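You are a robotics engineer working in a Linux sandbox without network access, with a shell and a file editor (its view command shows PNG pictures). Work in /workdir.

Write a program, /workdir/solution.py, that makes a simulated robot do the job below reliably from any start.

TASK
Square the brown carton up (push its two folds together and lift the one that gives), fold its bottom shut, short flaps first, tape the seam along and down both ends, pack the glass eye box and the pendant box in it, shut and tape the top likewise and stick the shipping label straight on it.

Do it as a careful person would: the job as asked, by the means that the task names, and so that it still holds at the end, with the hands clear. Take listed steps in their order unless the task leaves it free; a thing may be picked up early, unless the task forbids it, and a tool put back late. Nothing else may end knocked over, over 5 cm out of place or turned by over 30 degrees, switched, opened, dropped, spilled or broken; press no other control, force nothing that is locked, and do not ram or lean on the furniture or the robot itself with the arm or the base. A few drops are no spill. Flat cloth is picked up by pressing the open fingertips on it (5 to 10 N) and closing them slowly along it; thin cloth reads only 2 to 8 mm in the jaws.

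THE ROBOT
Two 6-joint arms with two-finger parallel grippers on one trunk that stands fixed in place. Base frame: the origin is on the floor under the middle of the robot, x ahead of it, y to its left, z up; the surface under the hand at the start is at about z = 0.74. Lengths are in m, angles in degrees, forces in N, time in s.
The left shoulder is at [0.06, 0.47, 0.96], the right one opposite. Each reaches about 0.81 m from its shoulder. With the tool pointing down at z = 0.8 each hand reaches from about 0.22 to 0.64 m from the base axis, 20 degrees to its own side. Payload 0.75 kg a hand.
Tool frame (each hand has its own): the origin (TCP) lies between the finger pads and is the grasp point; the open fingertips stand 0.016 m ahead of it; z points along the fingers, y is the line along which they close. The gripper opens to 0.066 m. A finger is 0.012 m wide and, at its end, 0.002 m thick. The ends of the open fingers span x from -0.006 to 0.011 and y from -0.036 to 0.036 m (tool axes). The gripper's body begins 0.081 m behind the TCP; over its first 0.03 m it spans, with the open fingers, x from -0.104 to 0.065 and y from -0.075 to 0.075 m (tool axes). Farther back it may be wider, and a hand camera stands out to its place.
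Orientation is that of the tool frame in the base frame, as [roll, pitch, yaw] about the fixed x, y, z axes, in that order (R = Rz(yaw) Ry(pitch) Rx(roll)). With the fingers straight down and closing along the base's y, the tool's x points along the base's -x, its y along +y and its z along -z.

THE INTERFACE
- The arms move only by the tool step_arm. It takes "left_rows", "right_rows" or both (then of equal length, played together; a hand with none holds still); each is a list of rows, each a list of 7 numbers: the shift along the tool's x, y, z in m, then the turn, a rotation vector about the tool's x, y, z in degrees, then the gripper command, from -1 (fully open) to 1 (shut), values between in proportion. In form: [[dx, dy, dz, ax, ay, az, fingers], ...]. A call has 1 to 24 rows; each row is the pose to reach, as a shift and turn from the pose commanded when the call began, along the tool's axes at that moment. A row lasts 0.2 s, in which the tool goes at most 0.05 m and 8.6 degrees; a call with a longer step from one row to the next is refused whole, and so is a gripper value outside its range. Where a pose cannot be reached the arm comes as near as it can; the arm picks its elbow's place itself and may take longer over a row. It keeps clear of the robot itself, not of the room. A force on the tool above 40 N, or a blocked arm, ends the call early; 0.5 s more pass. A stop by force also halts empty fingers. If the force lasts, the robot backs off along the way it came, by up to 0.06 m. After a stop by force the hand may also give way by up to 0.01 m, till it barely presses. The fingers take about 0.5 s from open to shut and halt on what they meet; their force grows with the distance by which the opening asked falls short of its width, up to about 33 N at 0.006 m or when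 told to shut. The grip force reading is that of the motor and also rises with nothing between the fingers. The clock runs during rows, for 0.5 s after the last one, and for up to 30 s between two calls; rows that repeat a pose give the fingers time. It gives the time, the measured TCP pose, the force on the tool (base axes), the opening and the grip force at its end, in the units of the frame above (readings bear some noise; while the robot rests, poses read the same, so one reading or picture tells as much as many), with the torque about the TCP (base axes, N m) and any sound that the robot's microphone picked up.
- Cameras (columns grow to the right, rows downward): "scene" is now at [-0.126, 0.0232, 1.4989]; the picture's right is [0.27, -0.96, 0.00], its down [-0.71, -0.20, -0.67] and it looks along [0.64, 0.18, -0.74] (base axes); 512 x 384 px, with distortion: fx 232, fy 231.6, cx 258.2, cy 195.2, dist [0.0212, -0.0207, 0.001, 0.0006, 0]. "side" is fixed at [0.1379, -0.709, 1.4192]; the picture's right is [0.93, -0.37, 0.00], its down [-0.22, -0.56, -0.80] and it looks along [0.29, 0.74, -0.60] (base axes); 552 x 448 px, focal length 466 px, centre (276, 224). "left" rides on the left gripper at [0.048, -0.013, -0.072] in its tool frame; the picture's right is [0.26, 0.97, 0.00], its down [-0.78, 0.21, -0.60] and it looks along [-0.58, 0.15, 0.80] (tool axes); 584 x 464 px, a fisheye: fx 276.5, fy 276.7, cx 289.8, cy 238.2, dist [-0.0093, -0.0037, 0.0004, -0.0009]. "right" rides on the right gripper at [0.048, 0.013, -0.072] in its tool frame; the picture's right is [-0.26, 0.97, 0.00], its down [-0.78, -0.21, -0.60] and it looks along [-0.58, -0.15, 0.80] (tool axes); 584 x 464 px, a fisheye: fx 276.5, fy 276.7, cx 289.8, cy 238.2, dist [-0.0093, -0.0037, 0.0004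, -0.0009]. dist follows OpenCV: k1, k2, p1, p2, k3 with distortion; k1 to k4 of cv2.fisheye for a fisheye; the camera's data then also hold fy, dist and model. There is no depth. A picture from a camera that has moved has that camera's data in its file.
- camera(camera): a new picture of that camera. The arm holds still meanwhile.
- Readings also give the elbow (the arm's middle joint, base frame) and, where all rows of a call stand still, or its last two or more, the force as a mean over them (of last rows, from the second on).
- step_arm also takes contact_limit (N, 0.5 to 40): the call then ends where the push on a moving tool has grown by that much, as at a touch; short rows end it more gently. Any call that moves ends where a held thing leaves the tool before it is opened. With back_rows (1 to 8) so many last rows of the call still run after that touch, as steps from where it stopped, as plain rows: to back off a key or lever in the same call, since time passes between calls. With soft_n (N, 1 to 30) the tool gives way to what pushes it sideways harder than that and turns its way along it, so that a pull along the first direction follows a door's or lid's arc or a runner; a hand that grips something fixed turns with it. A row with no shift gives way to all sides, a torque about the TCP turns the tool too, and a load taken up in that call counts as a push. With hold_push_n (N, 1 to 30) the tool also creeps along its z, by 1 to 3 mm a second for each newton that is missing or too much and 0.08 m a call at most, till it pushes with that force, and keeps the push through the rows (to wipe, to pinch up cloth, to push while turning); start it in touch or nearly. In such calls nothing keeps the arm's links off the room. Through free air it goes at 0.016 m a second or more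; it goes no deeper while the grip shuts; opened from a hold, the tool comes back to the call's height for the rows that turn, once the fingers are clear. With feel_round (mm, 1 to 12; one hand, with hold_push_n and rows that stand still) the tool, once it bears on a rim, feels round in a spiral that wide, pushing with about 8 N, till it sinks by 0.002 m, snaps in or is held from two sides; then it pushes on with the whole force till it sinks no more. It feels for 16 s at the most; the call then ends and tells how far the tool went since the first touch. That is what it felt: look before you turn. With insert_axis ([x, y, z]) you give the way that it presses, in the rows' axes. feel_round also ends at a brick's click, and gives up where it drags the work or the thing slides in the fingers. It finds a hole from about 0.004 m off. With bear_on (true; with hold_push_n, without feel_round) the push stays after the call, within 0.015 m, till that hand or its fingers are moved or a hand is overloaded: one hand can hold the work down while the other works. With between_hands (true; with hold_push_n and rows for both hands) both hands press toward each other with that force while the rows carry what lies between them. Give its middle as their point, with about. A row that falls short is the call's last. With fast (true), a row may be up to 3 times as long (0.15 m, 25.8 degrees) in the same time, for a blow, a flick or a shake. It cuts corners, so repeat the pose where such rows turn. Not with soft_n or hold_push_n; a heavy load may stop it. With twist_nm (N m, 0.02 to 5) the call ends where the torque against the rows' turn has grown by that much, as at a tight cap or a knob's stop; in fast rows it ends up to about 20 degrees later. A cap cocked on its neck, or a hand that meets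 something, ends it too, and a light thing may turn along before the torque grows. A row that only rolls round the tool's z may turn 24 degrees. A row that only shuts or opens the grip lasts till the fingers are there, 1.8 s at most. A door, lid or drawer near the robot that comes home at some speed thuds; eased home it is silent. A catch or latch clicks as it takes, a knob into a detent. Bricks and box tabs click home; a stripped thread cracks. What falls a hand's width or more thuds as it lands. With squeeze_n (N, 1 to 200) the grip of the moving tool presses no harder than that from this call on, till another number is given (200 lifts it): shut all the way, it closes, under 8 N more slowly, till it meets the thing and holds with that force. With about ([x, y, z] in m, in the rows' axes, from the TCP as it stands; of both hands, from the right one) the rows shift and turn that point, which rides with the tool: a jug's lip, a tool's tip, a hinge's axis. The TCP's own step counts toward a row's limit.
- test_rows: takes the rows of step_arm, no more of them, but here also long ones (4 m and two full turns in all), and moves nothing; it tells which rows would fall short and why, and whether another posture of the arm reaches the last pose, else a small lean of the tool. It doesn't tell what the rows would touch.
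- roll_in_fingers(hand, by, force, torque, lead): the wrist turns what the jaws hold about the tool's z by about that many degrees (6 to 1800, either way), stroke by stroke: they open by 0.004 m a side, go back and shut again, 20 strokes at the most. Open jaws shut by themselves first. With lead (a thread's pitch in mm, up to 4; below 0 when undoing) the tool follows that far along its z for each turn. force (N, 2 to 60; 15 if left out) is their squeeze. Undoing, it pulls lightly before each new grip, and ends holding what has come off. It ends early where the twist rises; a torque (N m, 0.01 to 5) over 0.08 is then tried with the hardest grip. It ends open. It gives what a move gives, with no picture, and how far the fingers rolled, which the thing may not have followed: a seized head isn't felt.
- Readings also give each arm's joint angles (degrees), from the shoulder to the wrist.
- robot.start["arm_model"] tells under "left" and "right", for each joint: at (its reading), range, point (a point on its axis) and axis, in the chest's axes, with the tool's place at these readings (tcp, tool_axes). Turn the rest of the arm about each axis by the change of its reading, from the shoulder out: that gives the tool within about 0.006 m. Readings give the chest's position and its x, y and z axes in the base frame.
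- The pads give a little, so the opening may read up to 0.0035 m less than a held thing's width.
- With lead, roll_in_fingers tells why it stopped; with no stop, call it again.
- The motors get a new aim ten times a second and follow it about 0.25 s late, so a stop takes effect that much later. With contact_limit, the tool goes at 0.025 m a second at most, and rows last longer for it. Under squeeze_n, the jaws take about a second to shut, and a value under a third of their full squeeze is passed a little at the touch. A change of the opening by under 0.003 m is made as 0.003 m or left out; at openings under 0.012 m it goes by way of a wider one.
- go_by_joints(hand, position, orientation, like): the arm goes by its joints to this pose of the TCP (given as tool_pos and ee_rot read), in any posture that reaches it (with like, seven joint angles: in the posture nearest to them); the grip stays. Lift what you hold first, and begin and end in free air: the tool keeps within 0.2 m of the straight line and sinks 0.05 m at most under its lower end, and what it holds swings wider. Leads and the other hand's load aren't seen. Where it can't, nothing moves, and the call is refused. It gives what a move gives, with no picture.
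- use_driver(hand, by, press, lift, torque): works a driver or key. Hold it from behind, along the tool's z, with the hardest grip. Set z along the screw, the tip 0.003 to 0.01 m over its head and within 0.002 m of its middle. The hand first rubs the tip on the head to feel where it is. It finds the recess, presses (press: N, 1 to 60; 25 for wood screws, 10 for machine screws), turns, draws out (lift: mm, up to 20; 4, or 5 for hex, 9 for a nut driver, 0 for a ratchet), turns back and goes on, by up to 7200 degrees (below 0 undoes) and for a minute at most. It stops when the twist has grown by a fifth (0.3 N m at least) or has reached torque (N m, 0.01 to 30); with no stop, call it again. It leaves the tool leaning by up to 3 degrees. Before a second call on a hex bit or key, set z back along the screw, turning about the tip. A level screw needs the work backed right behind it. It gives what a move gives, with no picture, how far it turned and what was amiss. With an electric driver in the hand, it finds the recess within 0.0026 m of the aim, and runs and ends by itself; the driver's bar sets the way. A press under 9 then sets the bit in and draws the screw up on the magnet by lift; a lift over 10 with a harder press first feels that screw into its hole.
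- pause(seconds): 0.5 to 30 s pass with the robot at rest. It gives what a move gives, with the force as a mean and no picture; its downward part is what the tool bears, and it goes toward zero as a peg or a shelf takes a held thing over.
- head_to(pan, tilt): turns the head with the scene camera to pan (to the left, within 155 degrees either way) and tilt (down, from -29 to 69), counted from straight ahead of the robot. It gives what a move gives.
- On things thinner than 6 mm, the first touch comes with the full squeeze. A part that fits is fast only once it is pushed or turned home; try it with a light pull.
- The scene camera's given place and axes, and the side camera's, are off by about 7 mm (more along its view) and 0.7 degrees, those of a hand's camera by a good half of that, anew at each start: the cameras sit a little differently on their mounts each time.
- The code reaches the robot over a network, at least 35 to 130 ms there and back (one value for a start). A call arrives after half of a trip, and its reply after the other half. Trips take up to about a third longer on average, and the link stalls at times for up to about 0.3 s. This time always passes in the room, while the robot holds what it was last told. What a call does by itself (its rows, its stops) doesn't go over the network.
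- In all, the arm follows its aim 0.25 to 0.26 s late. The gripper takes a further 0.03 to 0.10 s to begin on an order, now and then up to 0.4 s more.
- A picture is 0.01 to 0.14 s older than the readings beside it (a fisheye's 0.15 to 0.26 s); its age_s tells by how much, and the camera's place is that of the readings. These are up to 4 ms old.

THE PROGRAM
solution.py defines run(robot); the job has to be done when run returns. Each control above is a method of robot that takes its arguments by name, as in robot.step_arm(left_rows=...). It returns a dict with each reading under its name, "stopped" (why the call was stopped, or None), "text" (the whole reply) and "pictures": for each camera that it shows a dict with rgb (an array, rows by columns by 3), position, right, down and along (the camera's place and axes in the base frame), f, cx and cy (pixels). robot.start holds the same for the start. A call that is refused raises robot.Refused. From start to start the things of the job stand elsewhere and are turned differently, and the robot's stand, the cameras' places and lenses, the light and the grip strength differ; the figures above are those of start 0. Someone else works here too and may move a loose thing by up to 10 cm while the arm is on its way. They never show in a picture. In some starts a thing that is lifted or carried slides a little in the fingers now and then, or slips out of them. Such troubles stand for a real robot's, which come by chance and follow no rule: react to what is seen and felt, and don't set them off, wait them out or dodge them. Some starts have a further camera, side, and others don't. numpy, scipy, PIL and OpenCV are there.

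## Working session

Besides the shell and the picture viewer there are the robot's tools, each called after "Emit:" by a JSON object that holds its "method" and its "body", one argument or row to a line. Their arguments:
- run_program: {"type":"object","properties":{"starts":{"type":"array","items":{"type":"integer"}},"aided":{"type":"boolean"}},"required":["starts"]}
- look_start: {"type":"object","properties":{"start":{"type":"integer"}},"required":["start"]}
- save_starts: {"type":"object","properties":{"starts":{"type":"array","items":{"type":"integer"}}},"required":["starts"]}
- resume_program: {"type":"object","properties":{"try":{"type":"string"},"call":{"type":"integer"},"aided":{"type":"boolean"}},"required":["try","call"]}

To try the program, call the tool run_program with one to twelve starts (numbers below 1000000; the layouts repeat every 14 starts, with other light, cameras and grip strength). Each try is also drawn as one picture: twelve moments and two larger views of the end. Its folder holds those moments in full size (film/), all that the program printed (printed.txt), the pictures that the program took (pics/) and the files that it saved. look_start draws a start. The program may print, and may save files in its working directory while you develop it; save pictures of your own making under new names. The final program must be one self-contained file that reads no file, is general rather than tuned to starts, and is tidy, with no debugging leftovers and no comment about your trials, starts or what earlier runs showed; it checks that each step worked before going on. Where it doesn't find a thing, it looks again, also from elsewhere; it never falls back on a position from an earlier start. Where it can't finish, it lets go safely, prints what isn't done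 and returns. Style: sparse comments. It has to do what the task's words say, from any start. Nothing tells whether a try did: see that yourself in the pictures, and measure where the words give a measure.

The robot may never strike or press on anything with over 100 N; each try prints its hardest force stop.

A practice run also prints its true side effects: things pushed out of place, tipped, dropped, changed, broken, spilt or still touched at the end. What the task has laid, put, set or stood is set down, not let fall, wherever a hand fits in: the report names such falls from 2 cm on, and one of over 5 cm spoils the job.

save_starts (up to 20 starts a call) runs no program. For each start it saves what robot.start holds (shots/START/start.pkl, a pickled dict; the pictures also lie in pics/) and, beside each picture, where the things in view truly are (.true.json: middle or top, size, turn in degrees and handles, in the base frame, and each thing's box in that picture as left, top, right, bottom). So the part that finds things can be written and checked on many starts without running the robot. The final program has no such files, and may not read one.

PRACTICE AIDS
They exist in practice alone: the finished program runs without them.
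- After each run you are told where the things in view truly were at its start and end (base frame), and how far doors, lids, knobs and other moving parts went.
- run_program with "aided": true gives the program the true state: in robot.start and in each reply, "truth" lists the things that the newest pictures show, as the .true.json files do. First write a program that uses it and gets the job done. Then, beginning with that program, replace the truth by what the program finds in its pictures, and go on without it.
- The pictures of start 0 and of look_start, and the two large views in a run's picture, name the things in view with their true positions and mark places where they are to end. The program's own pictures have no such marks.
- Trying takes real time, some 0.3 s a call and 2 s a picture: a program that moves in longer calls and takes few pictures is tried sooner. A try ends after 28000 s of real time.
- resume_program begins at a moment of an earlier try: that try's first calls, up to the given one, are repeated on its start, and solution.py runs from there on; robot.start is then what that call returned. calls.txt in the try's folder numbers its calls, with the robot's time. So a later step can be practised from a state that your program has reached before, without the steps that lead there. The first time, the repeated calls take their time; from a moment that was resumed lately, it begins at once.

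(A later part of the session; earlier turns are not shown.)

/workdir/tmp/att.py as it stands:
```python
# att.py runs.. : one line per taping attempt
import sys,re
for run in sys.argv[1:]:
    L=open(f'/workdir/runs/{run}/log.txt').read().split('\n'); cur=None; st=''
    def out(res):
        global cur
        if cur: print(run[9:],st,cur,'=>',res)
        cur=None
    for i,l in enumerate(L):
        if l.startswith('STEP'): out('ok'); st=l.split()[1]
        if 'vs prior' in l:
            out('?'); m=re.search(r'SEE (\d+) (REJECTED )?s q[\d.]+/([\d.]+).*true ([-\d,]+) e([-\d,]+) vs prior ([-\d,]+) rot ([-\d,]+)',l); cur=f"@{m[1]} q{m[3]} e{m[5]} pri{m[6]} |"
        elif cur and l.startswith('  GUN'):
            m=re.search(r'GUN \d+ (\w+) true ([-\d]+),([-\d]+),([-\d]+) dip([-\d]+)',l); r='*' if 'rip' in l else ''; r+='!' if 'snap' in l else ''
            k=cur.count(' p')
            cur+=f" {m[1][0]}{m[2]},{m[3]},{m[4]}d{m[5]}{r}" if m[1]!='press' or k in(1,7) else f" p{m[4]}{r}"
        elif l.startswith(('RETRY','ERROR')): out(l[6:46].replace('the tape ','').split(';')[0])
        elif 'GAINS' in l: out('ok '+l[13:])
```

```bash
cd /workdir; sed -n 1,330p src/e_job.py
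```

```text
# ---------------------------------------------------------------- the job

PARK = {h: (np.array([0.30, 0.33 * s, 1.05]), tool(-35 * s, 10), OPEN) for h, s in SIDE.items()}
FOLD_SPOT, FOLD_AZ = (0.39, -0.08), -88
TAPE_SPOT, TAPE_AZ = (0.375, -0.075), -43.5
FLIP_SPOT = (0.395, -0.095)
PACK_SPOT = (0.37, -0.06)
VIEWPOINTS = [(39, 43, 50, 8, 68, -143), (81, 45, 58, -62, 76, -112), (68, 12, 115, -91, 32, -67), (66, 32, 68, 0, 80, 36),
              (37, 16, 109, 81, 45, 39), (29, 38, 72, 61, 81, 42), (70, 35, 65, -4, 61, 101), (36, 47, 45, 35, 66, 148)]
GAZES = (0, 48), (0, 48), (-25, 48), (25, 48), (0, 62)
LOOKOUTS = (0.48, 0.22), (0.3, 0.12), (0.42, 0.5)
AJAR = jaws(0.052)
WALL_DIP, TOP_DIP = 38, 75
BESIDE = 0.165, 0.035, 52
DABS = -0.04, -0.036, -0.032, -0.028, -0.024, -0.008, 0.003
LABEL_ASIDE = 0.045
GUN_SQUEEZE = 18
PACK_TILT, BOX_BITE, BOX_SQUEEZE = 26, 0.006, 11
ON_WALL, ON_TOP = HALF_LONG + CARD / 2 + ROLLER, CARD / 2 + ROLLER


def both(poses):
    """Turns a list of poses for both hands into a list for each hand."""
    return {hand: [pose[hand] for pose in poses] for hand in SIDE}


class Job:
    def __init__(self, robot):
        self.rig = Rig(robot)
        self.eyes = Eyes(self.rig)
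        self.carton, self.things = None, {}
        self.ground, self.push = dict.fromkeys(SIDE, 0.0), 22
        self.armed, self.load = False, None
        self.gun_home, self.gun_is_out = None, False
        self.box_taken_at = None

    def persist(self, action, recover, tries=4):
        """Does something; after trouble it clears up and does it again."""
        for attempt in range(tries):
            try:
                if attempt:
                    recover()
                return action()
            except Trouble as trouble:
                if attempt == tries - 1:
                    raise
                print(f'{trouble}; trying again')

    # ------------------------------------------------------------ looking

    def find(self, name, guesses, **search):
        for gaze in GAZES:
            self.rig.turn_head(*gaze)
            thing = self.eyes.find(guesses, **search)
            if thing is not None:
                return thing
        raise Trouble(f'the {name} is not to be seen')

    def look(self, **flaps):
        self.carton = self.find('carton', [self.carton.with_flaps(**flaps)])
        return self.carton

    def check_folded(self, **flaps):
        folded = self.carton.with_flaps(**flaps)
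        self.carton = self.find('carton', [folded, *(folded.with_flaps(**{name: 25}) for name in flaps)])
        if min(self.carton.flaps[name] for name in flaps) < 60:
            raise Trouble('a flap has sprung up')
        return self.carton

    def look_all_over(self, name):
        """Finds a thing wherever it may have fallen, also from above if the head does not see it."""
        guesses, search = self.things[name].tumbled(), dict(reach=0.3, turns=range(-90, 90, 9))
        with suppress(Trouble):
            self.things[name] = self.find(name, guesses, **search)
            return
        hand = 'right' if guesses[0].at(0, 0, 0)[1] < 0 else 'left'
        for x, y in LOOKOUTS:
            spot = np.array([x, y * SIDE[hand], 1.1])
            self.travel(**{hand: (spot, tool(heading(spot - shoulder(hand)), 12), OPEN)})
            self.rig.pause(0.5)
            below = spot + 0.1 * unit(spot - shoulder(hand))
            thing = self.eyes.find([guess.moved((below - guess.at(0, 0, 0))[:2], 0) for guess in guesses], hand, **search)
            if thing is not None:
                self.things[name] = thing
                return self.park(hand)
        raise Trouble(f'the {name} is not to be seen')

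    def hover(self, poses, by_way_of=None):
        """Goes to poses(carton), and follows the carton if it is moved meanwhile."""
        for _ in range(3):
            before = self.carton
            if by_way_of:
                self.travel(**by_way_of(before))
                self.rig.line(**poses(before))
            else:
                self.travel(**poses(before))
            if not has_moved(before, self.look()):
                return self.carton
        raise Trouble('the carton does not stay put')

    def close_in(self, name, hand, reach, near):
        """Nears a thing in two stages and looks with that hand's camera after each; begins again if it is moved."""
        for _ in range(4):
            reach()
            if seen := self.eyes.confirm(self.things[name], hand):
                self.things[name] = seen
                near()
                if self.eyes.confirm(seen, hand):
                    return
            self.rig.shift(hand, 0.06 * Z)
            self.park(hand)
            self.look_all_over(name)
        raise Trouble(f'the {name} does not stay put')

    def survey(self):
        """Finds the flat carton, calibrates the arms and the scene camera on it, and finds the other things."""
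        rig, eyes = self.rig, self.eyes
        rig.travel(**PARK)
        flat = Carton(np.array([0.41, 0, TABLE + HALF_WIDE + CARD / 2]), -90, 90).with_shear(FLAT)
        self.carton = flat = self.find('carton', [flat], reach=0.25, turns=range(-48, 49, 6))
        views = [eyes.view()]
        for hand, arm in rig.arms.items():
            swing = -SIDE[hand] * heading(flat.centre - shoulder(hand)) - 55
            for q in VIEWPOINTS:
                rig.travel(**{hand: arm.pose(q + swing * np.eye(6)[0])})
                rig.pause(0.5)
                views.append(eyes.view(hand))
            rig.travel(**{hand: PARK[hand]})
            if has_moved(flat, self.look(), 0.006):
                raise Trouble('the carton was moved')
        cals, self.carton = calibrate(views, flat)
        eyes.head = cals['scene']
        for hand, arm in rig.arms.items():
            arm.recalibrate(cals[hand])
        self.things = {'tape gun': Gun(np.array([0.5, -0.36, GUN_HEIGHT]), np.eye(3)), 'label': Feeder(np.array([0.5, 0.2]), 0, LABEL),
                       **{name: Block(np.array([0.42, 0.2]), 0, *BOXES[name]) for name in BOXES}}
        for name, guess in self.things.items():
            self.things[name] = self.find(name, [guess], reach=0.25, turns=range(-90, 90, 9))

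    # ------------------------------------------------------------ keeping clear

    def gaps(self, hand, poses, skip=None):
        """From each part of the things to the hand, with the gun if it has it, at each of these poses."""
        loaded = hand == 'right' and self.load is not None
        load = self.load if loaded else np.empty((0, 3))
        points = np.array([np.vstack([hand_points(p, R, grip), p + load @ R.T]) for p, R, grip in poses])
        things = [thing for name, thing in self.things.items() if name not in (skip, self.load is not None and 'tape gun')]
        panels = [PLATFORM, *(panel for thing in (self.carton, *things) for panel in thing.panels())]
        gaps = [box_distance(points, *panel).min(1) for panel in panels]
        return np.array(gaps + [points[..., 2].min(1) - TABLE - 0.015] * loaded)

    def room(self, hand, poses, skip=None):
        return self.gaps(hand, poses, skip).min(0)

    def detour(self, hand, target):
        """Where a long move has to start and end in order to pass over the things."""
        arm = self.rig.arms[hand]
        ends = arm.complete(), arm.complete(*target)
        wanted = np.minimum(self.room(hand, ends), 0.03) - 0.005
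        best = -np.inf, ends
        for lifts in sorted(product((0, 0.06, 0.12, 0.2), repeat=2), key=sum):
            vias = [arm.complete(p + lift * Z, R, grip) for (p, R, grip), lift in zip(ends, lifts)]
            start, end = (arm.joints(p, R) for p, R, _ in vias)
            if min(joint_margin(start), joint_margin(end)) < (4 if any(lifts) else 0):
                continue
            way = [(mix(p, via[0], t), via[1], grip) for (p, _, grip), via in zip(ends, vias) for t in (0.3, 0.6, 1)]
            way += [(*arm.pose(mix(start, end, t)), ends[1][2]) for t in np.linspace(0, 1, 16)]
            needed = [min(0.025, *(gap + 0.2 * np.linalg.norm(p - end[0]) for gap, end in zip(wanted, ends))) for p, _, _ in way]
            best = max(best, ((self.room(hand, way) - needed).min(), vias), key=lambda option: option[0])
            if best[0] >= 0:
                break
        self.note('detour', hand[0], int(1000 * best[0]), *[int(100.1 * (v[0][2] - e[0][2])) for v, e in zip(best[1], ends)])
        return best[1]

    def travel(self, **targets):
        rig = self.rig
        vias = {hand: self.detour(hand, target) for hand, target in targets.items()}
        if rising := {h: first for h, (first, _) in vias.items() if first[0][2] > rig.arms[h].p[2]}:
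            rig.line(**rising)
        rig.travel(**{h: last for h, (_, last) in vias.items()})
        if sinking := {h: target for h, target in targets.items() if target[0][2] < rig.arms[h].p[2]}:
            rig.line(**sinking)

    def carry_gun(self, pose):
        """Takes the gun to this pose, or over it, no higher than is needed to pass the things."""
        rig, lifts = self.rig, []
        rig.resync('right')
        way = rig.joint_ways(0.5, right=pose)['right']
        for p, R, grip in way:
            lifts.append(next((z for z in np.arange(0, 0.25, 0.01) if self.room('right', [(p + z * Z, R, grip)]) > 0.028), 0.25))
        lifts = [max(lift - 0.014 * abs(i - j) for j, lift in enumerate(lifts)) for i in range(len(lifts))]
        self.note('lifts', *np.int32(1000 * np.array(lifts[::3])))
        rig.shift('right', lifts[0] * Z, step=0.016)
        rig.play({'right': [(p + lift * Z, R, grip) for (p, R, grip), lift in zip(way, lifts)]})

    def bend_wrist(self, hand, up):
        arm = self.rig.arms[hand]
        if arm.wrist_up != up:
            self.travel(**{hand: arm.pose(np.array([25, -15, 115, 0, 16 if up else -16, 0.0]))})
            self.rig.cross_wrist(hand)

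    def park(self, *hands):
        for hand in hands:
            self.bend_wrist(hand, up=False)
        self.travel(**{hand: PARK[hand] for hand in hands})

    def withdraw(self, *hands):
        """Lets go, backs away and parks."""
        rig = self.rig
        for hand in hands:
            arm = rig.arms[hand]
            rig.move(hand, (None, None, min(arm.grip, AJAR) if arm.width > 0.0008 else None), hold=3, squeeze_n=200)
        with suppress(Trouble):
            rig.line(0.012, **{hand: (rig.arms[hand].p - 0.05 * rig.arms[hand].R[:, 2] + 0.01 * Z,) for hand in hands})
        self.park(*hands)

    # ------------------------------------------------------------ squaring up and turning over

    def square_up(self):
        """Pushes the folds together, the left one on its lower wall and the right one on its upper, and lifts the right one."""
        rig, start = self.rig, self.carton.shear

        def squared(angle):
            """While it opens, the carton moves to the right so that the left hand can lean out of its way."""
            carton = self.carton.with_shear(90)
            t, (x, y, _) = np.clip((angle - max(start, 25)) / 40, 0, 1), carton.centre
            return carton.moved(t * np.array([np.clip(x, 0.36, 0.42) - x, np.clip(-0.17 - y, -0.11, 0)]), t * (-90 - carton.az))

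        def place(hand, u, z, force, angle):
            Q = rot(Z, squared(angle).az)
            p = np.array([*squared(angle).centre[:2], TABLE]) + Q @ [u, -0.008, z + self.ground[hand]]
            return p + rig.arms[hand].give(p, SIDE[hand] * force * Q[:, 0]), Q

        def left(u, z, force=0.0, tilt=12, angle=0):
            p, Q = place('left', u, z, force, angle)
            return by_tip(p, Q @ tool(0, tilt), SHUT)

        def right(u, z, force=0.0, angle=0):
            """One finger against the edge of the fold and the other just above the upper wall."""
            p, Q = place('right', u, z, force, angle)
            R = Q @ rot(Z, 30) @ rot(X, 17) @ tool(180, 0)
            return p - R @ [-0.0035, 0.033, 0.016], R, OPEN

        def fold(angle):
            return np.array([0.107 + 0.184 * cos(angle) + 0.004 * sin(angle), 0.184 * sin(angle) - 0.0065])

        def opened(angle):
            force = np.interp(angle, (9, 18, 40, 60), (self.push, 15, 6, 3))
            z = np.interp(angle, (12, 20, 50, 76, 90), (-0.002, 0.005, 0.009, 0.011, 0.016))
            return dict(left=left(-0.1125, z, force, np.interp(angle, (35, 90), (12, 56)), angle), right=right(*fold(angle), force, angle))

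        def span():
            return (rig.right.tip() - rig.left.tip()) @ self.carton.R[:, 0]

        if start < 7:
            self.ground = dict.fromkeys(SIDE, 0.0)
            self.hover(lambda _: dict(left=left(-0.121, 0.05, tilt=3), right=right(0.305, 0.05)))
            rig.line(left=left(-0.121, 0.025, tilt=3), right=right(0.305, 0.025))
            rig.line(step=0.008, left=left(-0.121, 0.008, tilt=3), right=right(0.305, 0.008))
            self.ground = {hand: rig.touch_down(hand) - pose[0][2] for hand, pose in (('left', left(0, 0, tilt=3)), ('right', right(0, 0)))}
            rig.line(step=0.008, left=left(-0.119, 0.001, tilt=6), right=right(0.303, 0.001))
            rig.line(step=0.004, left=left(-0.1125, 0), right=right(0.291, 0))
            if self.carton.centre[0] < 0.34:  # out from under the robot's deck
                rig.line(step=0.004, left=left(-0.1125, 0.001, 7), right=right(0.291, 0.001, 7))
                self.carton = self.carton.placed((0.36, self.carton.centre[1]), self.carton.az)
                rig.line(step=0.005, left=left(-0.1125, 0.001, 7), right=right(0.291, 0.001, 7))
            rig.line(step=0.004, left=left(-0.1125, -0.002, 9), right=right(0.291, 0, 9))
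            flat = span()
            rig.move('right', right(0.29, 0.016, 9), step=0.003)
            rig.line(step=0.003, hold=3, **opened(7))
            rig.play(both([opened(angle) for angle in np.arange(8, 25, 1.5)]))
            self.note('span', round(1000 * (flat - span()), 1))
            if flat - span() < 0.01:
                rig.play(both([opened(angle) for angle in np.arange(22, 1, -2)]))
                rig.line(step=0.006, left=left(-0.119, 0.004), right=right(0.303, 0.004))
                self.push += 3
                raise Trouble('the carton did not open')
        else:
            self.hover(lambda _: dict(left=left(-0.122, 0.06), right=right(*fold(start) + [0.018, 0.06])))
            rig.line(step=0.012, left=left(-0.122, 0.005), right=right(*fold(start) + [0.018, 0]))
            rig.line(step=0.004, **opened(start))
        rig.play(both([opened(angle) for angle in np.arange(25.5 if start < 7 else start, 90.1, 1.5)]))
        rig.line(step=0.003, left=left(-0.116, 0.011, 0, 56, 90), right=right(0.111, 0.1667, 0, 90))
        rig.shift('left', [0, 0.013, 0.003], step=0.002)
        rig.shift('left', [0, 0.025, 0.06])
        rig.shift('left', [0, 0.06, 0.08])
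        self.carton = squared(90)
        if self.look().shear < 60:
            raise Trouble('the carton fell flat again')

    def near_flaps(self, carton, grip, bend=0, back=0.0):
        return {h: carton.pinch(name, -bend, 0.05, -18, grip, back, 0.07) for h, name in zip(SIDE, 'LR')}

    def take_near_flaps(self, *hands):
        rig = self.rig

        def poses(carton, back=0.0):
            return {h: pose for h, pose in self.near_flaps(carton, AJAR, back=back).items() if h in hands}

        carton = self.hover(lambda carton: poses(carton, 0.05), lambda carton: poses(carton.raised(0.12), 0.06))
        rig.line(step=0.01, **poses(carton))
        rig.pinch(*hands)

    def set_creases(self):
        """Holds the carton folded past square for a while, so that it does not spring back flat."""
        rig = self.rig
        self.take_near_flaps('left')
        rig.shift('right', self.carton.R @ [0.05, 0.004, 0], step=0.006)
        rig.shift('right', self.carton.R @ [0.04, 0.09, 0])
        self.take_near_flaps('right')
        self.look()
        self.carton = carton = self.carton.with_shear(90).raised(0.008)
        square = self.near_flaps(carton, SHUT)
        rig.line(step=0.004, **square)

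        def folded(shear):
            inward = carton.R[:, 0] * HALF_LONG * (1 - sin(shear))
            return dict(left=(square['left'][0] + inward - 2 * HALF_LONG * cos(shear) * Z,), right=(square['right'][0] - inward,))

        way = [folded(shear) for shear in np.arange(90, 141, 5)]
        rig.play(both(way))
        rig.pause(12)
        rig.play(both(way[::-1]))
        rig.check_hold('flap', 0.0008, 0.012, *SIDE)
        self.look()

    def stand_up(self, spot, az):
        """Turns the end that the hands hold upward."""
        rig, carton = self.rig, self.carton
```

```bash
cd /workdir; sed -n 555,900p src/e_job.py
```

```text
                p = mix(carton.centre, goal.centre, t) + offset
                motion = goal.centre - carton.centre + np.radians(az - carton.az) * np.cross(Z, offset)
                poses[hand] = p + arm.give(p, min(1, t * count / 3) * force * unit(motion)), Q @ arm.R
            way.append(poses)
        rig.play(both(way))
        self.carton = goal
        return self.look()

    def to_tape_spot(self):
        rig = self.rig
        rig.shift('right', self.carton.R @ [0.02, 0, 0.05])
        self.travel(right=self.carton.on_wall(90, -0.06, 0.025, 0.07))
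        rig.move('right', self.carton.on_wall(90, -0.06, 0.02))
        rig.move('right', self.carton.on_wall(90, -0.06, 0), step=0.01)
        for _ in range(3):
            if self.drag(TAPE_SPOT, TAPE_AZ, 4).az > TAPE_AZ - 2.5:
                break
            rig.line(left=(rig.left.true_pose()[0] - 0.011 * Z,), right=self.carton.on_wall(90, -0.06, 0))
        rig.line(left=(rig.left.true_pose()[0] - 0.011 * Z,), right=self.carton.on_wall(90, -0.06, 0.02))
        rig.shift('right', 0.07 * Z)
        self.look()

    def slide_to(self, spot, az):
        """Turns the taped carton in strokes, its corners between the open hands."""
        rig = self.rig

        def hands(carton, toward, gap, lift=0.0, squeeze=0.0):
            poses = {}
            for hand, side in (('left', toward), ('right', toward + 180)):
                p, R, grip = carton.on_corner(side, gap, lift)
                poses[hand] = p + rig.arms[hand].give(p, squeeze * carton.R @ rot(Z, side) @ X), R, grip
            return poses

        def plan(carton):
            """Which corners to take, and how far to turn them."""
            todo = az - carton.az
            facing = wrap(carton.az + 45, 90, -79 - 4 * np.sign(todo))
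            return facing - carton.az, np.clip(facing + todo, -128, -30) - facing

        def stroke():
            toward, angle = plan(self.carton)
            self.travel(**hands(replace(self.carton, az=-135), 45, 0.04, 0.07))
            carton = self.hover(lambda carton: hands(carton, toward, 0.025, 0.06))
            rig.line(**hands(carton, toward, 0.02))
            rig.line(step=0.008, **hands(carton, toward, 0, squeeze=5))
            todo = az - carton.az
            way = [carton, *carton.way_to(spot, carton.az + (angle if abs(todo - angle) > 6 else todo + 1.5 * np.sign(todo)))]
            rig.play(both([hands(now, toward, 0, squeeze=5) for now in way + way[-1:]]))
            rig.line(step=0.012, **hands(way[-1], toward, 0.02))
            rig.line(**hands(way[-1], toward, 0.025, 0.06))
            self.carton = way[-1]
            self.look()

        def recover():
            self.withdraw(*SIDE)
            self.carton = self.find('carton', [self.carton.moved((0, 0), by) for by in (0, -60, 60)], reach=0.2)

        for _ in range(7):
            if abs(az - self.carton.az) < 4 and np.linalg.norm(self.carton.centre[:2] - spot) < 0.012:
                break
            self.persist(stroke, recover)
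        else:
            raise Trouble('the carton does not turn')
        self.carton.az = wrap(self.carton.az, 180, -70)

    def half_turn(self):
        self.slide_to(TAPE_SPOT, TAPE_AZ - 180)
        self.park('right')
        self.seat()

    # ------------------------------------------------------------ taping

    def gun_grasp(self, gun, lift=0.0, grip=None):
        p = gun.at(*GUN_GRIP)
        tilts = [t for t in range(26, -1, -2) if all(
            joint_margin(q := self.rig.right.joints(p + z * Z, tool(gun.yaw, t))) > 8 and q[4] > 12 for z in (0, 0.14))]
        if not tilts:
            raise Trouble('the tape gun is out of reach')
        return p + lift * Z, tool(gun.yaw, tilts[0]), grip

    def lies_handy(self, gun):
        with suppress(Trouble):
            poses = [self.gun_grasp(gun, lift, AJAR) for lift in (0, 0.05, 0.1)]
            return not gun.flipped and abs(wrap(gun.yaw - 20)) < 70 and self.room('right', poses, 'tape gun').min() > 0.015
        return False

    def grip_gun(self, p, R, _=None):
        """Grips lightly, so that the gun can swing in the jaws."""
        self.rig.settle('right', (p + 0.04 * Z, R))
        self.rig.settle('right', (p, R), step=0.01)
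        self.rig.move('right', (None, None, SHUT), hold=7, squeeze_n=GUN_SQUEEZE)
        self.check_gun()

    def check_gun(self):
        self.rig.check_hold('tape gun', 0.012, 0.035, 'right')

    def take_gun(self):
        rig = self.rig
        if self.gun_is_out and not self.lies_handy(self.things['tape gun']):
            self.fetch_gun()
        self.close_in('tape gun', 'right', lambda: self.travel(right=self.gun_grasp(self.things['tape gun'], 0.14, AJAR)),
                      lambda: rig.settle('right', self.gun_grasp(self.things['tape gun'], 0.07)))
        gun = self.things['tape gun']
        self.grip_gun(*self.gun_grasp(gun))
        if not self.gun_is_out and (self.gun_home is None or has_moved(self.gun_home, gun, 0.03)):
            self.gun_home = gun
        self.armed, self.gun_is_out, self.load = True, True, surface(hanging_gun(np.zeros(3), np.eye(3)))
        droop = TABLE - (rig.right.p + self.load @ rig.right.R.T)[:, 2].min()
        rig.shift('right', 0.04 * Z, step=0.008)
        rig.shift('right', (droop + 0.015) * Z, step=0.012, hold=2)
        rig.move('right', (), hold=2, squeeze_n=200)
        self.check_gun()

    def put_gun_back(self):
        rig, gun = self.rig, self.gun_home
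        self.carry_gun(self.gun_grasp(gun, 0.07))
        rig.move('right', self.gun_grasp(gun, 0.07), step=0.016)
        self.check_gun()
        rig.move('right', self.gun_grasp(gun), step=0.01)
        self.check_gun()
        self.release_gun()
        self.gun_is_out = False

    def return_gun(self):
        if self.gun_is_out and not self.armed:
            self.take_gun()
        if self.armed:
            self.put_gun_back()

    def release_gun(self):
        self.rig.grip(hold=2, right=AJAR)
        self.armed, self.load, self.things['tape gun'] = False, None, self.gun_home
        self.rig.shift('right', 0.14 * Z, step=0.02, squeeze_n=200)

    def fetch_gun(self):
        """Hangs a fallen gun up by the end of its handle and lays it down where it belongs, right side up."""
        rig, arm, gun, home = self.rig, self.rig.right, self.things['tape gun'], self.gun_home

        def grasp(lift):
            return gun.at(*GUN_TAIL * (1, 1, 0)) + (lift + GUN_TAIL[2]) * Z, tool(gun.yaw + way[0], way[1]), OPEN

        def hung():
            p = grasp(0)[0] - shoulder('right')
            return shoulder('right') + [*p[:2] * min(1, 0.47 / np.hypot(*p[:2])), 0.11], tool(gun.yaw + way[0], 0), None

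        def laying(rise):
            tail = home.at(*GUN_TAIL) + 0.008 * Z + GUN_HANG * rot(Z, home.yaw + way[2]) @ [1 - cos(rise), 0, sin(rise)]
            back = (way[0] + 180 * gun.flipped) % 360
            return tail, tool(home.yaw + way[2] + back, (5 + 0.35 * rise) * cos(back)), None

        def merit(option):
            nonlocal way
            way = option
            taking = [grasp(lift) for lift in (0, 0.05, 0.1)]
            poses = [*taking, hung(), *map(laying, (85, 45, 0))]
            margin = min(joint_margin(arm.joints(*arm.complete(*pose)[:2])) for pose in poses)
            return min(margin, 10) + 1000 * min(self.room('right', taking, 'tape gun').min(), 0.02) - 0.05 * abs(way[1]) - 0.05 * abs(way[2])

        way = max(product((0, 180), range(-40, 41, 10), (0, -20, 20)), key=merit)
        self.note('fetch', way, merit(way))
        self.travel(right=grasp(0.1))
        self.grip_gun(*grasp(0))
        rig.move('right', hung(), step=0.014, hold=2)
        self.load = box_points((-0.06, -0.06, 0.05), (0.06, 0.06, GUN_HANG), 0.03)
        rig.move('right', (), hold=2, squeeze_n=200)
        self.peek('hung')
        self.check_gun()
        p, R, _ = laying(85)
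        self.carry_gun((p, laying(0)[1]))
        rig.move('right', (arm.p, R), swing=3)
        self.peek('lean')
        rig.move('right', (p,), step=0.008)
        self.peek('touch')
        rig.play({'right': [laying(rise) for rise in (*range(83, 0, -3), 0, 0)]}, squeeze_n=GUN_SQUEEZE)
        self.peek('laid')
        self.release_gun()
        self.park('right')
        self.look_all_over('tape gun')
        if not self.lies_handy(self.things['tape gun']):
            raise Trouble('the tape gun does not lie right')

    def disarm(self):
        """Puts the gun back if the hand still has it, or else finds where it lies."""
        rig = self.rig
        if self.armed and 0.012 < rig.right.width < 0.035:
            rig.shift('right', [0, -0.03, 0.08], step=0.012, squeeze_n=200)
            self.put_gun_back()
        else:
            self.armed, self.load = False, None
            self.withdraw('right')
            self.look_all_over('tape gun')

    def roller(self, u, w, dip):
        """The right hand's pose with the roller's axle at (u, w) over the seam and the gun dipping by `dip`."""
        R = self.carton.R @ rot(Y, 180 - dip) @ rot(X, 90) @ GUN_IN_HAND.T
        sag = mix(self.sag[WALL_DIP], self.sag[TOP_DIP], (dip - WALL_DIP) / (TOP_DIP - WALL_DIP))
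        return self.carton.at(u, 0, w) - R @ self.nose - sag, R, SHUT

    def roll(self, *corners, step=0.008):
        way = []
        for a, b in zip((self.corner, *corners), corners):
            count = 1 + int(max(np.hypot(a[0] - b[0], a[1] - b[1]) / step, abs(a[2] - b[2]) / 2.5))
            way += [self.roller(*mix(a, b, i / count)) for i in range(1, count + 1)]
        self.corner = corners[-1]
        self.rig.play({'right': way})
        self.check_gun()
        return self.rig.heard

    def roller_reached(self):
        p, R = self.rig.right.true_pose()
        return (p + R @ self.nose - self.carton.centre) @ self.carton.R[:, 0]

    def weigh_gun(self):
        """Notes how far the roller hangs off its aim."""
        arm = self.rig.right
        p, R = arm.true_pose()
        self.sag[self.corner[2]] = p - arm.p + (R - arm.R) @ self.nose
        self.roll(self.corner)

    def bring_gun(self):
        rig = self.rig
        self.nose, self.sag = ROLLER_IN_HAND, dict.fromkeys((WALL_DIP, TOP_DIP), -0.012 * Z)
        self.corner = BESIDE
        self.carry_gun(self.roller(*BESIDE))
        rig.move('right', self.roller(*BESIDE), step=0.012)
        self.roll((0.12, 0.075, TOP_DIP), step=0.012)
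        self.roll((0.09, 0.05, TOP_DIP))
        if has_moved(self.carton, self.look()):
            raise Trouble('the carton was moved')
        p, R = rig.right.true_pose()
        gun = self.eyes.held_gun(hanging_gun(p, R))
        if gun is None:
            raise Trouble('the tape gun hangs askew')
        self.nose = R.T @ (gun.at(*GUN_ROLLER) - p)
        self.weigh_gun()
        self.roll((ON_WALL + 0.028, 0.035, 55), (ON_WALL + 0.02, -0.03, WALL_DIP), step=0.014)

    def dab(self, w, wall):
        """Taps the roller on the end wall, since rolling up it would twist the gun out of the jaws."""
        self.roll((wall + 0.014, self.corner[1], WALL_DIP), (wall + 0.014, w, WALL_DIP), step=0.014)
        heard = self.roll((wall - 0.017, w, WALL_DIP), step=0.02)
        self.peek('press')
        return heard

    def lay_tape(self, twist):
        """Lays a strip from halfway down the right end wall to past the middle of the seam; it rips as it is laid."""
        rig, (lowest, *heights) = self.rig, DABS
        self.roll((ON_WALL + 0.012, lowest - 0.006, WALL_DIP), (ON_WALL + 0.005, lowest, WALL_DIP), step=0.012)
        self.weigh_gun()
        heard, wall = self.dab(lowest, ON_WALL - 0.009), self.roller_reached()
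        if 'rip' not in heard + ''.join(self.dab(w, wall) for w in heights):
            raise Trouble('the tape did not take on the end wall')
        self.sag[TOP_DIP] = self.sag[TOP_DIP] + twist * self.carton.R[:, 1]
        clear, landing, above = wall + 0.013, self.roller_reached() - 0.02, ON_TOP + 0.012
        heard = self.roll((clear, self.corner[1], WALL_DIP), (clear, above, 50), (landing, above, 70))
        self.peek('hop')
        heard += self.roll((landing, ON_TOP - 0.013, TOP_DIP))
        self.peek('down')
        heard += self.roll((0.025, ON_TOP - 0.013, TOP_DIP))
        self.peek('top')
        if self.roller_reached() > 0.042 or 'rip' not in heard:
            raise Trouble('the tape did not come over the rim')
        rig.shift('left', self.carton.R @ [-0.01, 0, 0.03])
        rig.shift('left', self.carton.R @ [-0.12, 0, 0.06])
        heard += self.roll((-0.03, ON_TOP - 0.013, TOP_DIP))
        cut = self.roll((-0.03, ON_TOP + 0.01, TOP_DIP), (0.01, 0.05, TOP_DIP), (0.10, 0.06, TOP_DIP), step=0.012)
        if 'snap' in heard or 'snap' not in cut:
            raise Trouble('the tape did not tear off where it should')
        self.roll(BESIDE, step=0.014)

    def check_tape(self):
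        """Looks for the strip on the seam and on the end wall; it is redder than the card beside it."""
        carton = self.look()
        self.travel(right=(carton.at(0.15, 0, 0.05), carton.R @ tool(180, 22), OPEN))
        self.rig.pause(0.5)
        view = self.eyes.view('right')
        self.note('TAPEVIEW', self.rig.robot.n)
        if view is None: return

        def redness(u, w, asides):
            rgb = view.read(view.pixels([carton.at(u + by, v, w + by) for v in asides for by in (-0.002, 0, 0.002)]))
            return np.median(rgb[:, 0] / (rgb[:, 1] + 0.01))

        places = [(u, CARD / 2) for u in (0.01, 0.05, 0.09)] + [(HALF_LONG + CARD / 2, w) for w in (-0.012, -0.025)]
        gains = [redness(*place, (-0.009, -0.006, 0.006, 0.009)) / redness(*place, (-0.055, -0.045, 0.045, 0.055)) for place in places]
        self.note('GAINS', *np.round(gains, 2))
        if np.less(gains, (1.1, 1.1, 1.1, 1.06, 1.04)).any():
            raise Trouble('the tape does not cover the seam and the end')

    def tape_half(self):
        twists = cycle((0.008, 0.015, 0.001))  # how far the taps may turn the roller off the seam

        def attempt():
            self.take_gun()
            self.bring_gun()
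            self.lay_tape(next(twists))
            self.persist(self.return_gun, self.disarm, 5)
            self.check_tape()

        def recover():
            self.disarm()
            self.look()
            if has_moved(self.carton, self.carton.placed(TAPE_SPOT, TAPE_AZ)) or abs(self.carton.az - TAPE_AZ) > 6:
                self.seat()
                self.to_tape_spot()
            self.seat()

        self.persist(attempt, recover, 8)

    # ------------------------------------------------------------ packing

    def pick_box(self, name):
        """Takes a box across its width, leaning the hand away from whatever stands close by."""
        rig = self.rig

        def grasp(way, lift=0.0):
            box, (flip, lean, tilt, along) = self.things[name], way
            Q = rot(Z, box.yaw + flip) @ rot(X, lean)
            p = box.at(0, 0, box.size[2] - BOX_BITE) + along * Q[:, 0] + 0.004 * sin(lean) * Q[:, 1]
            return p + lift * Z + min(lift, 0.03) * (Q[:, 2] - Z), Q @ tool(0, tilt), OPEN

        def merit(way):
            poses = [grasp(way, z) for z in (0, 0.02, 0.04, 0.07, 0.11, 0.16, 0.22)]
            if min(joint_margin(rig.left.joints(*rig.left.complete(*pose)[:2])) for pose in poses) < 5:
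                return -1
            crowding = (np.maximum(0.016 - self.gaps('left', poses, name).min(1), 0) ** 2).sum() / 0.012
            return -crowding - 0.0003 * abs(way[1]) - 0.0003 * abs(way[2] - PACK_TILT) - 0.1 * abs(way[3] - 0.008)

        def reach():
            nonlocal way
            way = max(product((0, 180), (-14, -7, 0, 7, 14), (18, PACK_TILT, 34), (-0.008, 0.008)), key=merit)
            self.note(way, merit(way))
            self.travel(left=grasp(way, 0.22))
            rig.move('left', grasp(way, 0.07))

        way = None
        self.close_in(name, 'left', reach, lambda: rig.settle('left', grasp(way, 0.04)))
        rig.settle('left', grasp(way, 0.03))
        rig.settle('left', grasp(way), step=0.008)
        rig.move('left', (None, None, SHUT), hold=7, squeeze_n=BOX_SQUEEZE)
        self.check_box(name)
        self.box_taken_at = rig.left.p, rig.left.R
        rig.shift('left', 0.03 * Z, step=0.008)
        rig.shift('left', 0.19 * Z, step=0.025)
        self.check_box(name)
        return way[3]
```

```bash
cd /workdir; python3 tmp/att.py 114_start48 114_start53 | cut -c1-220; RUN=runs/114_start53 N=45 W=170 ./lg
```

```text
48 5 @213 q0.53 e-1,0,-4 pri7,2,3 | p119,2,-40d41* p-35* p-33 p-29 p-27 p-14* p119,0,3d42 h96,-4,31d71 d93,-4,14d75* t23,-5,13d75* => did not tear off where it shoul
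48 5 @284 q0.48 e-1,0,-4 pri3,2,0 | p120,3,-40d41* p-35* p-30 p-29 p-24 p-11* p116,1,6d41* h94,-12,29d72 d88,-13,13d75 t26,-11,13d75 => did not come over the rim
48 5 @351 q0.49 e1,-1,-5 pri7,2,3 | p120,2,-42d41* p-39 p-37* p-33 p-29 p-16* p114,1,7d40* h91,2,29d71 d90,3,13d75 t27,3,13d75* => ok 0.99 1.23 1.22 1.15 1.18
48 5 @434 q0.46 e1,-1,-4 pri2,3,4 | p118,5,-40d41* p-36* p-32 p-29 p-26 p-11* p116,-2,7d40* h94,-6,30d71 d88,-7,14d75 t27,-6,14d75 => did not come over the rim
48 5 @506 q0.50 e-1,-1,-4 pri7,3,6 | p120,-1,-41d41* p-40* p-35* p-32 p-29 p-13* p117,-2,4d41 h93,-12,33d71 d91,-10,14d75 t21,-11,15d74 => did not come over the rim
48 5 @576 q0.49 e-1,0,-4 pri8,2,5 | p120,1,-41d41* p-39* p-33* p-31 p-27 p-13* p117,3,5d41* h95,0,28d71 d90,3,14d75 t26,3,14d75* => ok 1.22 1.24 1.24 1.17 1.15
48 7 @683 q0.50 e0,-3,-4 pri4,3,3 | p120,1,-34d41* p-30 p-25 p-22 p-16* p0 p107,1,13d40 h84,-3,29d71 d82,-6,14d75* t24,-9,14d75* => ok 1.23 1.25 1.25 1.17 1.16
48 14 @946 q0.45 e1,2,-4 pri4,4,1 | p121,2,-40d42* p-34 p-31* p-28 p-21 p-8* p115,1,6d41* h93,-2,26d72 d87,-3,14d74* t22,-2,14d74* => ok 1.22 1.24 1.24 1.18 1.18
48 16 @1056 q0.46 e0,2,-4 pri6,4,2 | p119,-1,-38d41* p-33 p-31* p-24 p-23 p-5 p114,-1,6d41* h90,-9,30d71 d88,-9,12d75 t24,-10,12d75* => ok 1.23 1.23 1.24 1.16 1.14
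53 5 @211 q0.46 e-4,2,-3 pri-1,5,10 | p120,3,-47d42 p-42* p-38* p-32 p-31 p-15* p119,4,0d41 h100,-1,24d71 d95,-3,14d74* t20,-5,13d73* => ok 1.21 1.23 1.22 1.15 1.16
53 7 @323 q0.43 e-5,5,-2 pri0,5,13 | p111,0,-39d41* p-31* p-29 p-27 p-23 p-7 p100,-1,3d40 h78,-6,26d71 d73,-5,18d74* t21,-8,16d73* => did not tear off where it shoul
53 7 @396 q0.47 e-4,4,-2 pri3,4,7 | p106,2,-37d41* p-32* p-28 p-29 p-22 p-7* p100,5,9d40* h81,-12,29d71 d76,-9,15d74 t11,-13,13d75 => did not come over the rim
53 7 @466 q0.47 e-2,3,-3 pri1,7,14 | p108,2,-38d41* p-35* p-33 p-30 p-24 p-11* p102,4,8d41* h79,3,28d71 d77,4,13d75* t9,2,14d74* => ok 1.22 1.24 1.23 1.18 1.15
runs/114_start53
  NOTE detour r 226 0 0
836 1456s r(420,-500,1100) e3,1,-3 r0 F4,-1,2 w65.8  
837 1457s r(420,-500,1100) e3,1,-3 r0 F4,1,1 w65.8  
  SEE 839 REJECTED r q0.00/0.00 
RETRY the tape gun is not to be seen; trying again disarm:1631
840 1461s r(420,-500,1100) e3,1,-3 r0 F4,-1,1 w65.8  
841 1462s r(410,-499,1159) e1,-3,0 r1 F-3,0,-3 w65.8  
  NOTE detour r 192 0 0
842 1464s r(300,-330,1050) e1,-1,2 r0 F3,2,2 w65.8  
  SEE 844 REJECTED s q0.00/0.00 
  SEE 845 REJECTED s q0.00/0.00 
  SEE 847 REJECTED s q0.00/0.00 
  SEE 849 REJECTED s q0.00/0.00 
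  SEE 851 REJECTED s q0.00/0.00 
  NOTE detour r 192 0 0
852 1478s r(480,-220,1100) e1,-2,-1 r0 F-4,-2,-3 w65.8  
  SEE 854 REJECTED r q0.46/0.11 Gun FLIPPED (585,-335,769) y-179 | e75,-34 a-312.1
  NOTE detour r 221 0 0
855 1483s r(300,-120,1100) e2,-1,-1 r0 F2,4,2 w65.8  
  SEE 857 REJECTED r q0.59/0.10 Gun FLIPPED (356,-256,769) y120 | e-154,45 a-13.0
  NOTE detour r 226 0 0
858 1489s r(420,-500,1100) e1,-2,0 r0 F4,0,2 w65.8  
859 1490s r(420,-500,1100) e1,-2,-1 r0 F4,0,2 w65.8  
  SEE 861 REJECTED r q0.00/0.00 
RETRY the tape gun is not to be seen; trying again disarm:1631
862 1493s r(420,-500,1100) e0,-2,0 r0 F3,-1,0 w65.8  
863 1495s r(410,-499,1159) e1,-1,0 r1 F-3,0,-2 w65.8  
  NOTE detour r 192 0 0
864 1497s r(300,-330,1050) e-1,-1,-2 r0 F2,1,2 w65.8  
  SEE 866 REJECTED s q0.34/0.06 Gun FLIPPED (660,-375,769) y153 | e150,-74 a20.5
  SEE 867 REJECTED s q0.31/0.06 Gun FLIPPED (660,-375,769) y153 | e150,-74 a20.4
  SEE 869 REJECTED s q0.00/0.00 
  SEE 871 REJECTED s q0.00/0.00 
  SEE 873 REJECTED s q0.00/0.00 
  NOTE detour r 192 0 0
874 1511s r(480,-220,1100) e0,-2,0 r0 F-4,-2,-3 w65.8  
  SEE 876 REJECTED r q0.44/0.08 Gun FLIPPED (590,-340,769) y-163 | e80,-39 a-296.3
  NOTE detour r 221 0 0
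877 1516s r(300,-120,1100) e1,-1,-2 r0 F3,4,1 w65.8  
  SEE 879 REJECTED r q0.58/0.08 Gun FLIPPED (357,-263,769) y117 | e-153,38 a-16.5
  NOTE detour r 226 0 0
880 1522s r(420,-500,1100) e-2,-2,-2 r0 F2,-1,0 w65.8  
881 1523s r(420,-500,1100) e-3,-2,-1 r0 F1,0,0 w65.8  
  SEE 883 REJECTED r q0.00/0.00 
ERROR Trouble('the tape gun is not to be seen') tape_half:1748 persist:929 recover:1741 disarm:1631 look_all_over:973
```

```bash
cd /workdir; ls runs/114_start53 runs/114_start53/film; ls runs/114_start53/pics | tail -30 | tr '\n' ' '; cat tmp/pk.py; cat tmp/att.py
```

```text
runs/114_start53:
after0.pkl
after1.pkl
after10.pkl
after11.pkl
after12.pkl
after13.pkl
after2.pkl
after3.pkl
after4.pkl
after5.pkl
after6.pkl
after7.pkl
after8.pkl
after9.pkl
calls.txt
film
film.png
guess005.pkl
guess034.pkl
guess062.pkl
guess063.pkl
guess064.pkl
guess065.pkl
guess066.pkl
guess068.pkl
guess089.pkl
guess095.pkl
guess104.pkl
guess107.pkl
guess112.pkl
guess119.pkl
guess127.pkl
guess133.pkl
guess139.pkl
guess141.pkl
guess146.pkl
guess154.pkl
guess158.pkl
guess167.pkl
guess171.pkl
guess175.pkl
guess179.pkl
guess186.pkl
guess189.pkl
guess191.pkl
guess194.pkl
guess210.pkl
guess256.pkl
guess265.pkl
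guess271.pkl
guess275.pkl
guess282.pkl
guess286.pkl
guess292.pkl
guess296.pkl
guess301.pkl
guess306.pkl
guess322.pkl
guess368.pkl
guess370.pkl
guess375.pkl
guess378.pkl
guess395.pkl
guess437.pkl
guess439.pkl
guess444.pkl
guess447.pkl
guess465.pkl
guess511.pkl
guess519.pkl
guess525.pkl
guess529.pkl
guess535.pkl
guess545.pkl
guess558.pkl
guess561.pkl
guess570.pkl
guess575.pkl
guess580.pkl
guess589.pkl
guess593.pkl
guess610.pkl
guess612.pkl
guess621.pkl
guess624.pkl
guess640.pkl
guess648.pkl
guess654.pkl
guess660.pkl
guess662.pkl
guess667.pkl
guess675.pkl
guess679.pkl
guess688.pkl
guess692.pkl
guess696.pkl
guess700.pkl
guess707.pkl
guess710.pkl
guess712.pkl
guess715.pkl
guess734.pkl
guess735.pkl
guess738.pkl
guess756.pkl
guess757.pkl
guess759.pkl
guess761.pkl
guess763.pkl
guess766.pkl
guess769.pkl
guess773.pkl
guess778.pkl
guess779.pkl
guess781.pkl
guess783.pkl
guess785.pkl
guess788.pkl
guess791.pkl
guess795.pkl
guess800.pkl
guess801.pkl
guess803.pkl
guess805.pkl
guess807.pkl
guess810.pkl
guess813.pkl
guess817.pkl
guess822.pkl
guess823.pkl
guess825.pkl
guess827.pkl
guess829.pkl
guess832.pkl
guess835.pkl
guess839.pkl
guess844.pkl
guess845.pkl
guess847.pkl
guess849.pkl
guess851.pkl
guess854.pkl
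guess857.pkl
guess861.pkl
guess866.pkl
guess867.pkl
guess869.pkl
guess871.pkl
guess873.pkl
guess876.pkl
guess879.pkl
guess883.pkl
log.txt
pics
printed.txt
see005.pkl
see006.pkl
see009.pkl
see012.pkl
see015.pkl
see019.pkl
see022.pkl
see025.pkl
see028.pkl
see031.pkl
see034.pkl
see037.pkl
see040.pkl
see043.pkl
see047.pkl
see050.pkl
see053.pkl
see056.pkl
see059.pkl
see062.pkl
see063.pkl
see064.pkl
see065.pkl
see066.pkl
see068.pkl
see089.pkl
see095.pkl
see104.pkl
see107.pkl
see112.pkl
see119.pkl
see127.pkl
see133.pkl
see139.pkl
see141.pkl
see146.pkl
see154.pkl
see158.pkl
see167.pkl
see171.pkl
see175.pkl
see179.pkl
see186.pkl
see189.pkl
see191.pkl
see194.pkl
see210.pkl
see211.pkl
see218.pkl
see221.pkl
see224.pkl
see227.pkl
see230.pkl
see233.pkl
see236.pkl
see238.pkl
see240.pkl
see242.pkl
see256.pkl
see261.pkl
see265.pkl
see271.pkl
see275.pkl
see282.pkl
see286.pkl
see292.pkl
see296.pkl
see301.pkl
see306.pkl
see322.pkl
see323.pkl
see330.pkl
see333.pkl
see336.pkl
see339.pkl
see342.pkl
see345.pkl
see348.pkl
see350.pkl
see352.pkl
see354.pkl
see368.pkl
see370.pkl
see375.pkl
see378.pkl
see395.pkl
see396.pkl
see403.pkl
see406.pkl
see409.pkl
see412.pkl
see415.pkl
see418.pkl
see421.pkl
see423.pkl
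see425.pkl
see427.pkl
see437.pkl
see439.pkl
see444.pkl
see447.pkl
see465.pkl
see466.pkl
see473.pkl
see476.pkl
see479.pkl
see482.pkl
see485.pkl
see488.pkl
see491.pkl
see493.pkl
see495.pkl
see497.pkl
see511.pkl
see516.pkl
see519.pkl
see525.pkl
see529.pkl
see535.pkl
see545.pkl
see558.pkl
see561.pkl
see570.pkl
see575.pkl
see580.pkl
see589.pkl
see593.pkl
see605.pkl
see607.pkl
see610.pkl
see612.pkl
see621.pkl
see624.pkl
see635.pkl
see637.pkl
see640.pkl
see648.pkl
see654.pkl
see660.pkl
see662.pkl
see667.pkl
see675.pkl
see679.pkl
see688.pkl
see692.pkl
see696.pkl
see700.pkl
see707.pkl
see710.pkl
see712.pkl
see715.pkl
see734.pkl
see735.pkl
see738.pkl
see752.pkl
see756.pkl
see757.pkl
see759.pkl
see761.pkl
see763.pkl
see766.pkl
see769.pkl
see773.pkl
see778.pkl
see779.pkl
see781.pkl
see783.pkl
see785.pkl
see788.pkl
see791.pkl
see795.pkl
see800.pkl
see801.pkl
see803.pkl
see805.pkl
see807.pkl
see810.pkl
see813.pkl
see817.pkl
see822.pkl
see823.pkl
see825.pkl
see827.pkl
see829.pkl
see832.pkl
see835.pkl
see839.pkl
see844.pkl
see845.pkl
see847.pkl
see849.pkl
see851.pkl
see854.pkl
see857.pkl
see861.pkl
see866.pkl
see867.pkl
see869.pkl
see871.pkl
see873.pkl
see876.pkl
see879.pkl
see883.pkl
solution.py

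runs/114_start53/film:
00_0s.png
01_760s.png
02_935s.png
03_1165s.png
04_1294s.png
05_1336s.png
06_1399s.png
07_1433s.png
08_1442s.png
09_1473s.png
10_1500s.png
11_1524s.png
877_scene.json 877_scene.png 879_scene.json 879_scene.png 881_scene.json 881_scene.png 883_scene.json 883_scene.png 886_right.json 886_right.png 889_right.json 889_right.png 893_right.json 893_right.png 898_scene.json 898_scene.png 899_scene.json 899_scene.png 901_scene.json 901_scene.png 903_scene.json 903_scene.png 905_scene.json 905_scene.png 908_right.json 908_right.png 911_right.json 911_right.png 915_right.json 915_right.png # pk.py cols scale x0,y0,x1,y1 run:n ... -> tmp/m.png
import sys,pickle,numpy as np,cv2
from PIL import Image,ImageDraw
cols,k=int(sys.argv[1]),float(sys.argv[2]); b=list(map(int,sys.argv[3].split(','))); ims=[]
for a in sys.argv[4:]:
    run,ns=a.split(':')
    for n in ns.split(','):
        p=pickle.load(open(f'/workdir/runs/{run}/see{int(n):03d}.pkl','rb'))[0]; im=np.array(p['rgb'])
        if im.shape[1]==512: im=im[b[1]:b[3],b[0]:b[2]]; im=cv2.resize(im,None,fx=k,fy=k,interpolation=cv2.INTER_CUBIC)
        else: s=(b[2]-b[0])*k/im.shape[1]; im=cv2.resize(im,None,fx=s,fy=s,interpolation=cv2.INTER_AREA)
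        im=Image.fromarray(im); ImageDraw.Draw(im).text((3,3),f'{run[9:]}:{n}',fill=(255,0,0)); ims.append(im)
w=max(i.width for i in ims);h=max(i.height for i in ims); W=Image.new('RGB',(w*min(cols,len(ims)),h*((len(ims)+cols-1)//cols)))
for i,m in enumerate(ims): W.paste(m,(i%cols*w,i//cols*h))
W.save('/workdir/tmp/m.png')
# att.py runs.. : one line per taping attempt
import sys,re
for run in sys.argv[1:]:
    L=open(f'/workdir/runs/{run}/log.txt').read().split('\n'); cur=None; st=''
    def out(res):
        global cur
        if cur: print(run[9:],st,cur,'=>',res)
        cur=None
    for i,l in enumerate(L):
        if l.startswith('STEP'): out('ok'); st=l.split()[1]
        if 'vs prior' in l:
            out('?'); m=re.search(r'SEE (\d+) (REJECTED )?s q[\d.]+/([\d.]+).*true ([-\d,]+) e([-\d,]+) vs prior ([-\d,]+) rot ([-\d,]+)',l); cur=f"@{m[1]} q{m[3]} e{m[5]} pri{m[6]} |"
        elif cur and l.startswith('  GUN'):
            m=re.search(r'GUN \d+ (\w+) true ([-\d]+),([-\d]+),([-\d]+) dip([-\d]+)',l); r='*' if 'rip' in l else ''; r+='!' if 'snap' in l else ''
            k=cur.count(' p')
            cur+=f" {m[1][0]}{m[2]},{m[3]},{m[4]}d{m[5]}{r}" if m[1]!='press' or k in(1,7) else f" p{m[4]}{r}"
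        elif l.startswith(('RETRY','ERROR')): out(l[6:46].replace('the tape ','').split(';')[0])
        elif 'GAINS' in l: out('ok '+l[13:])
```

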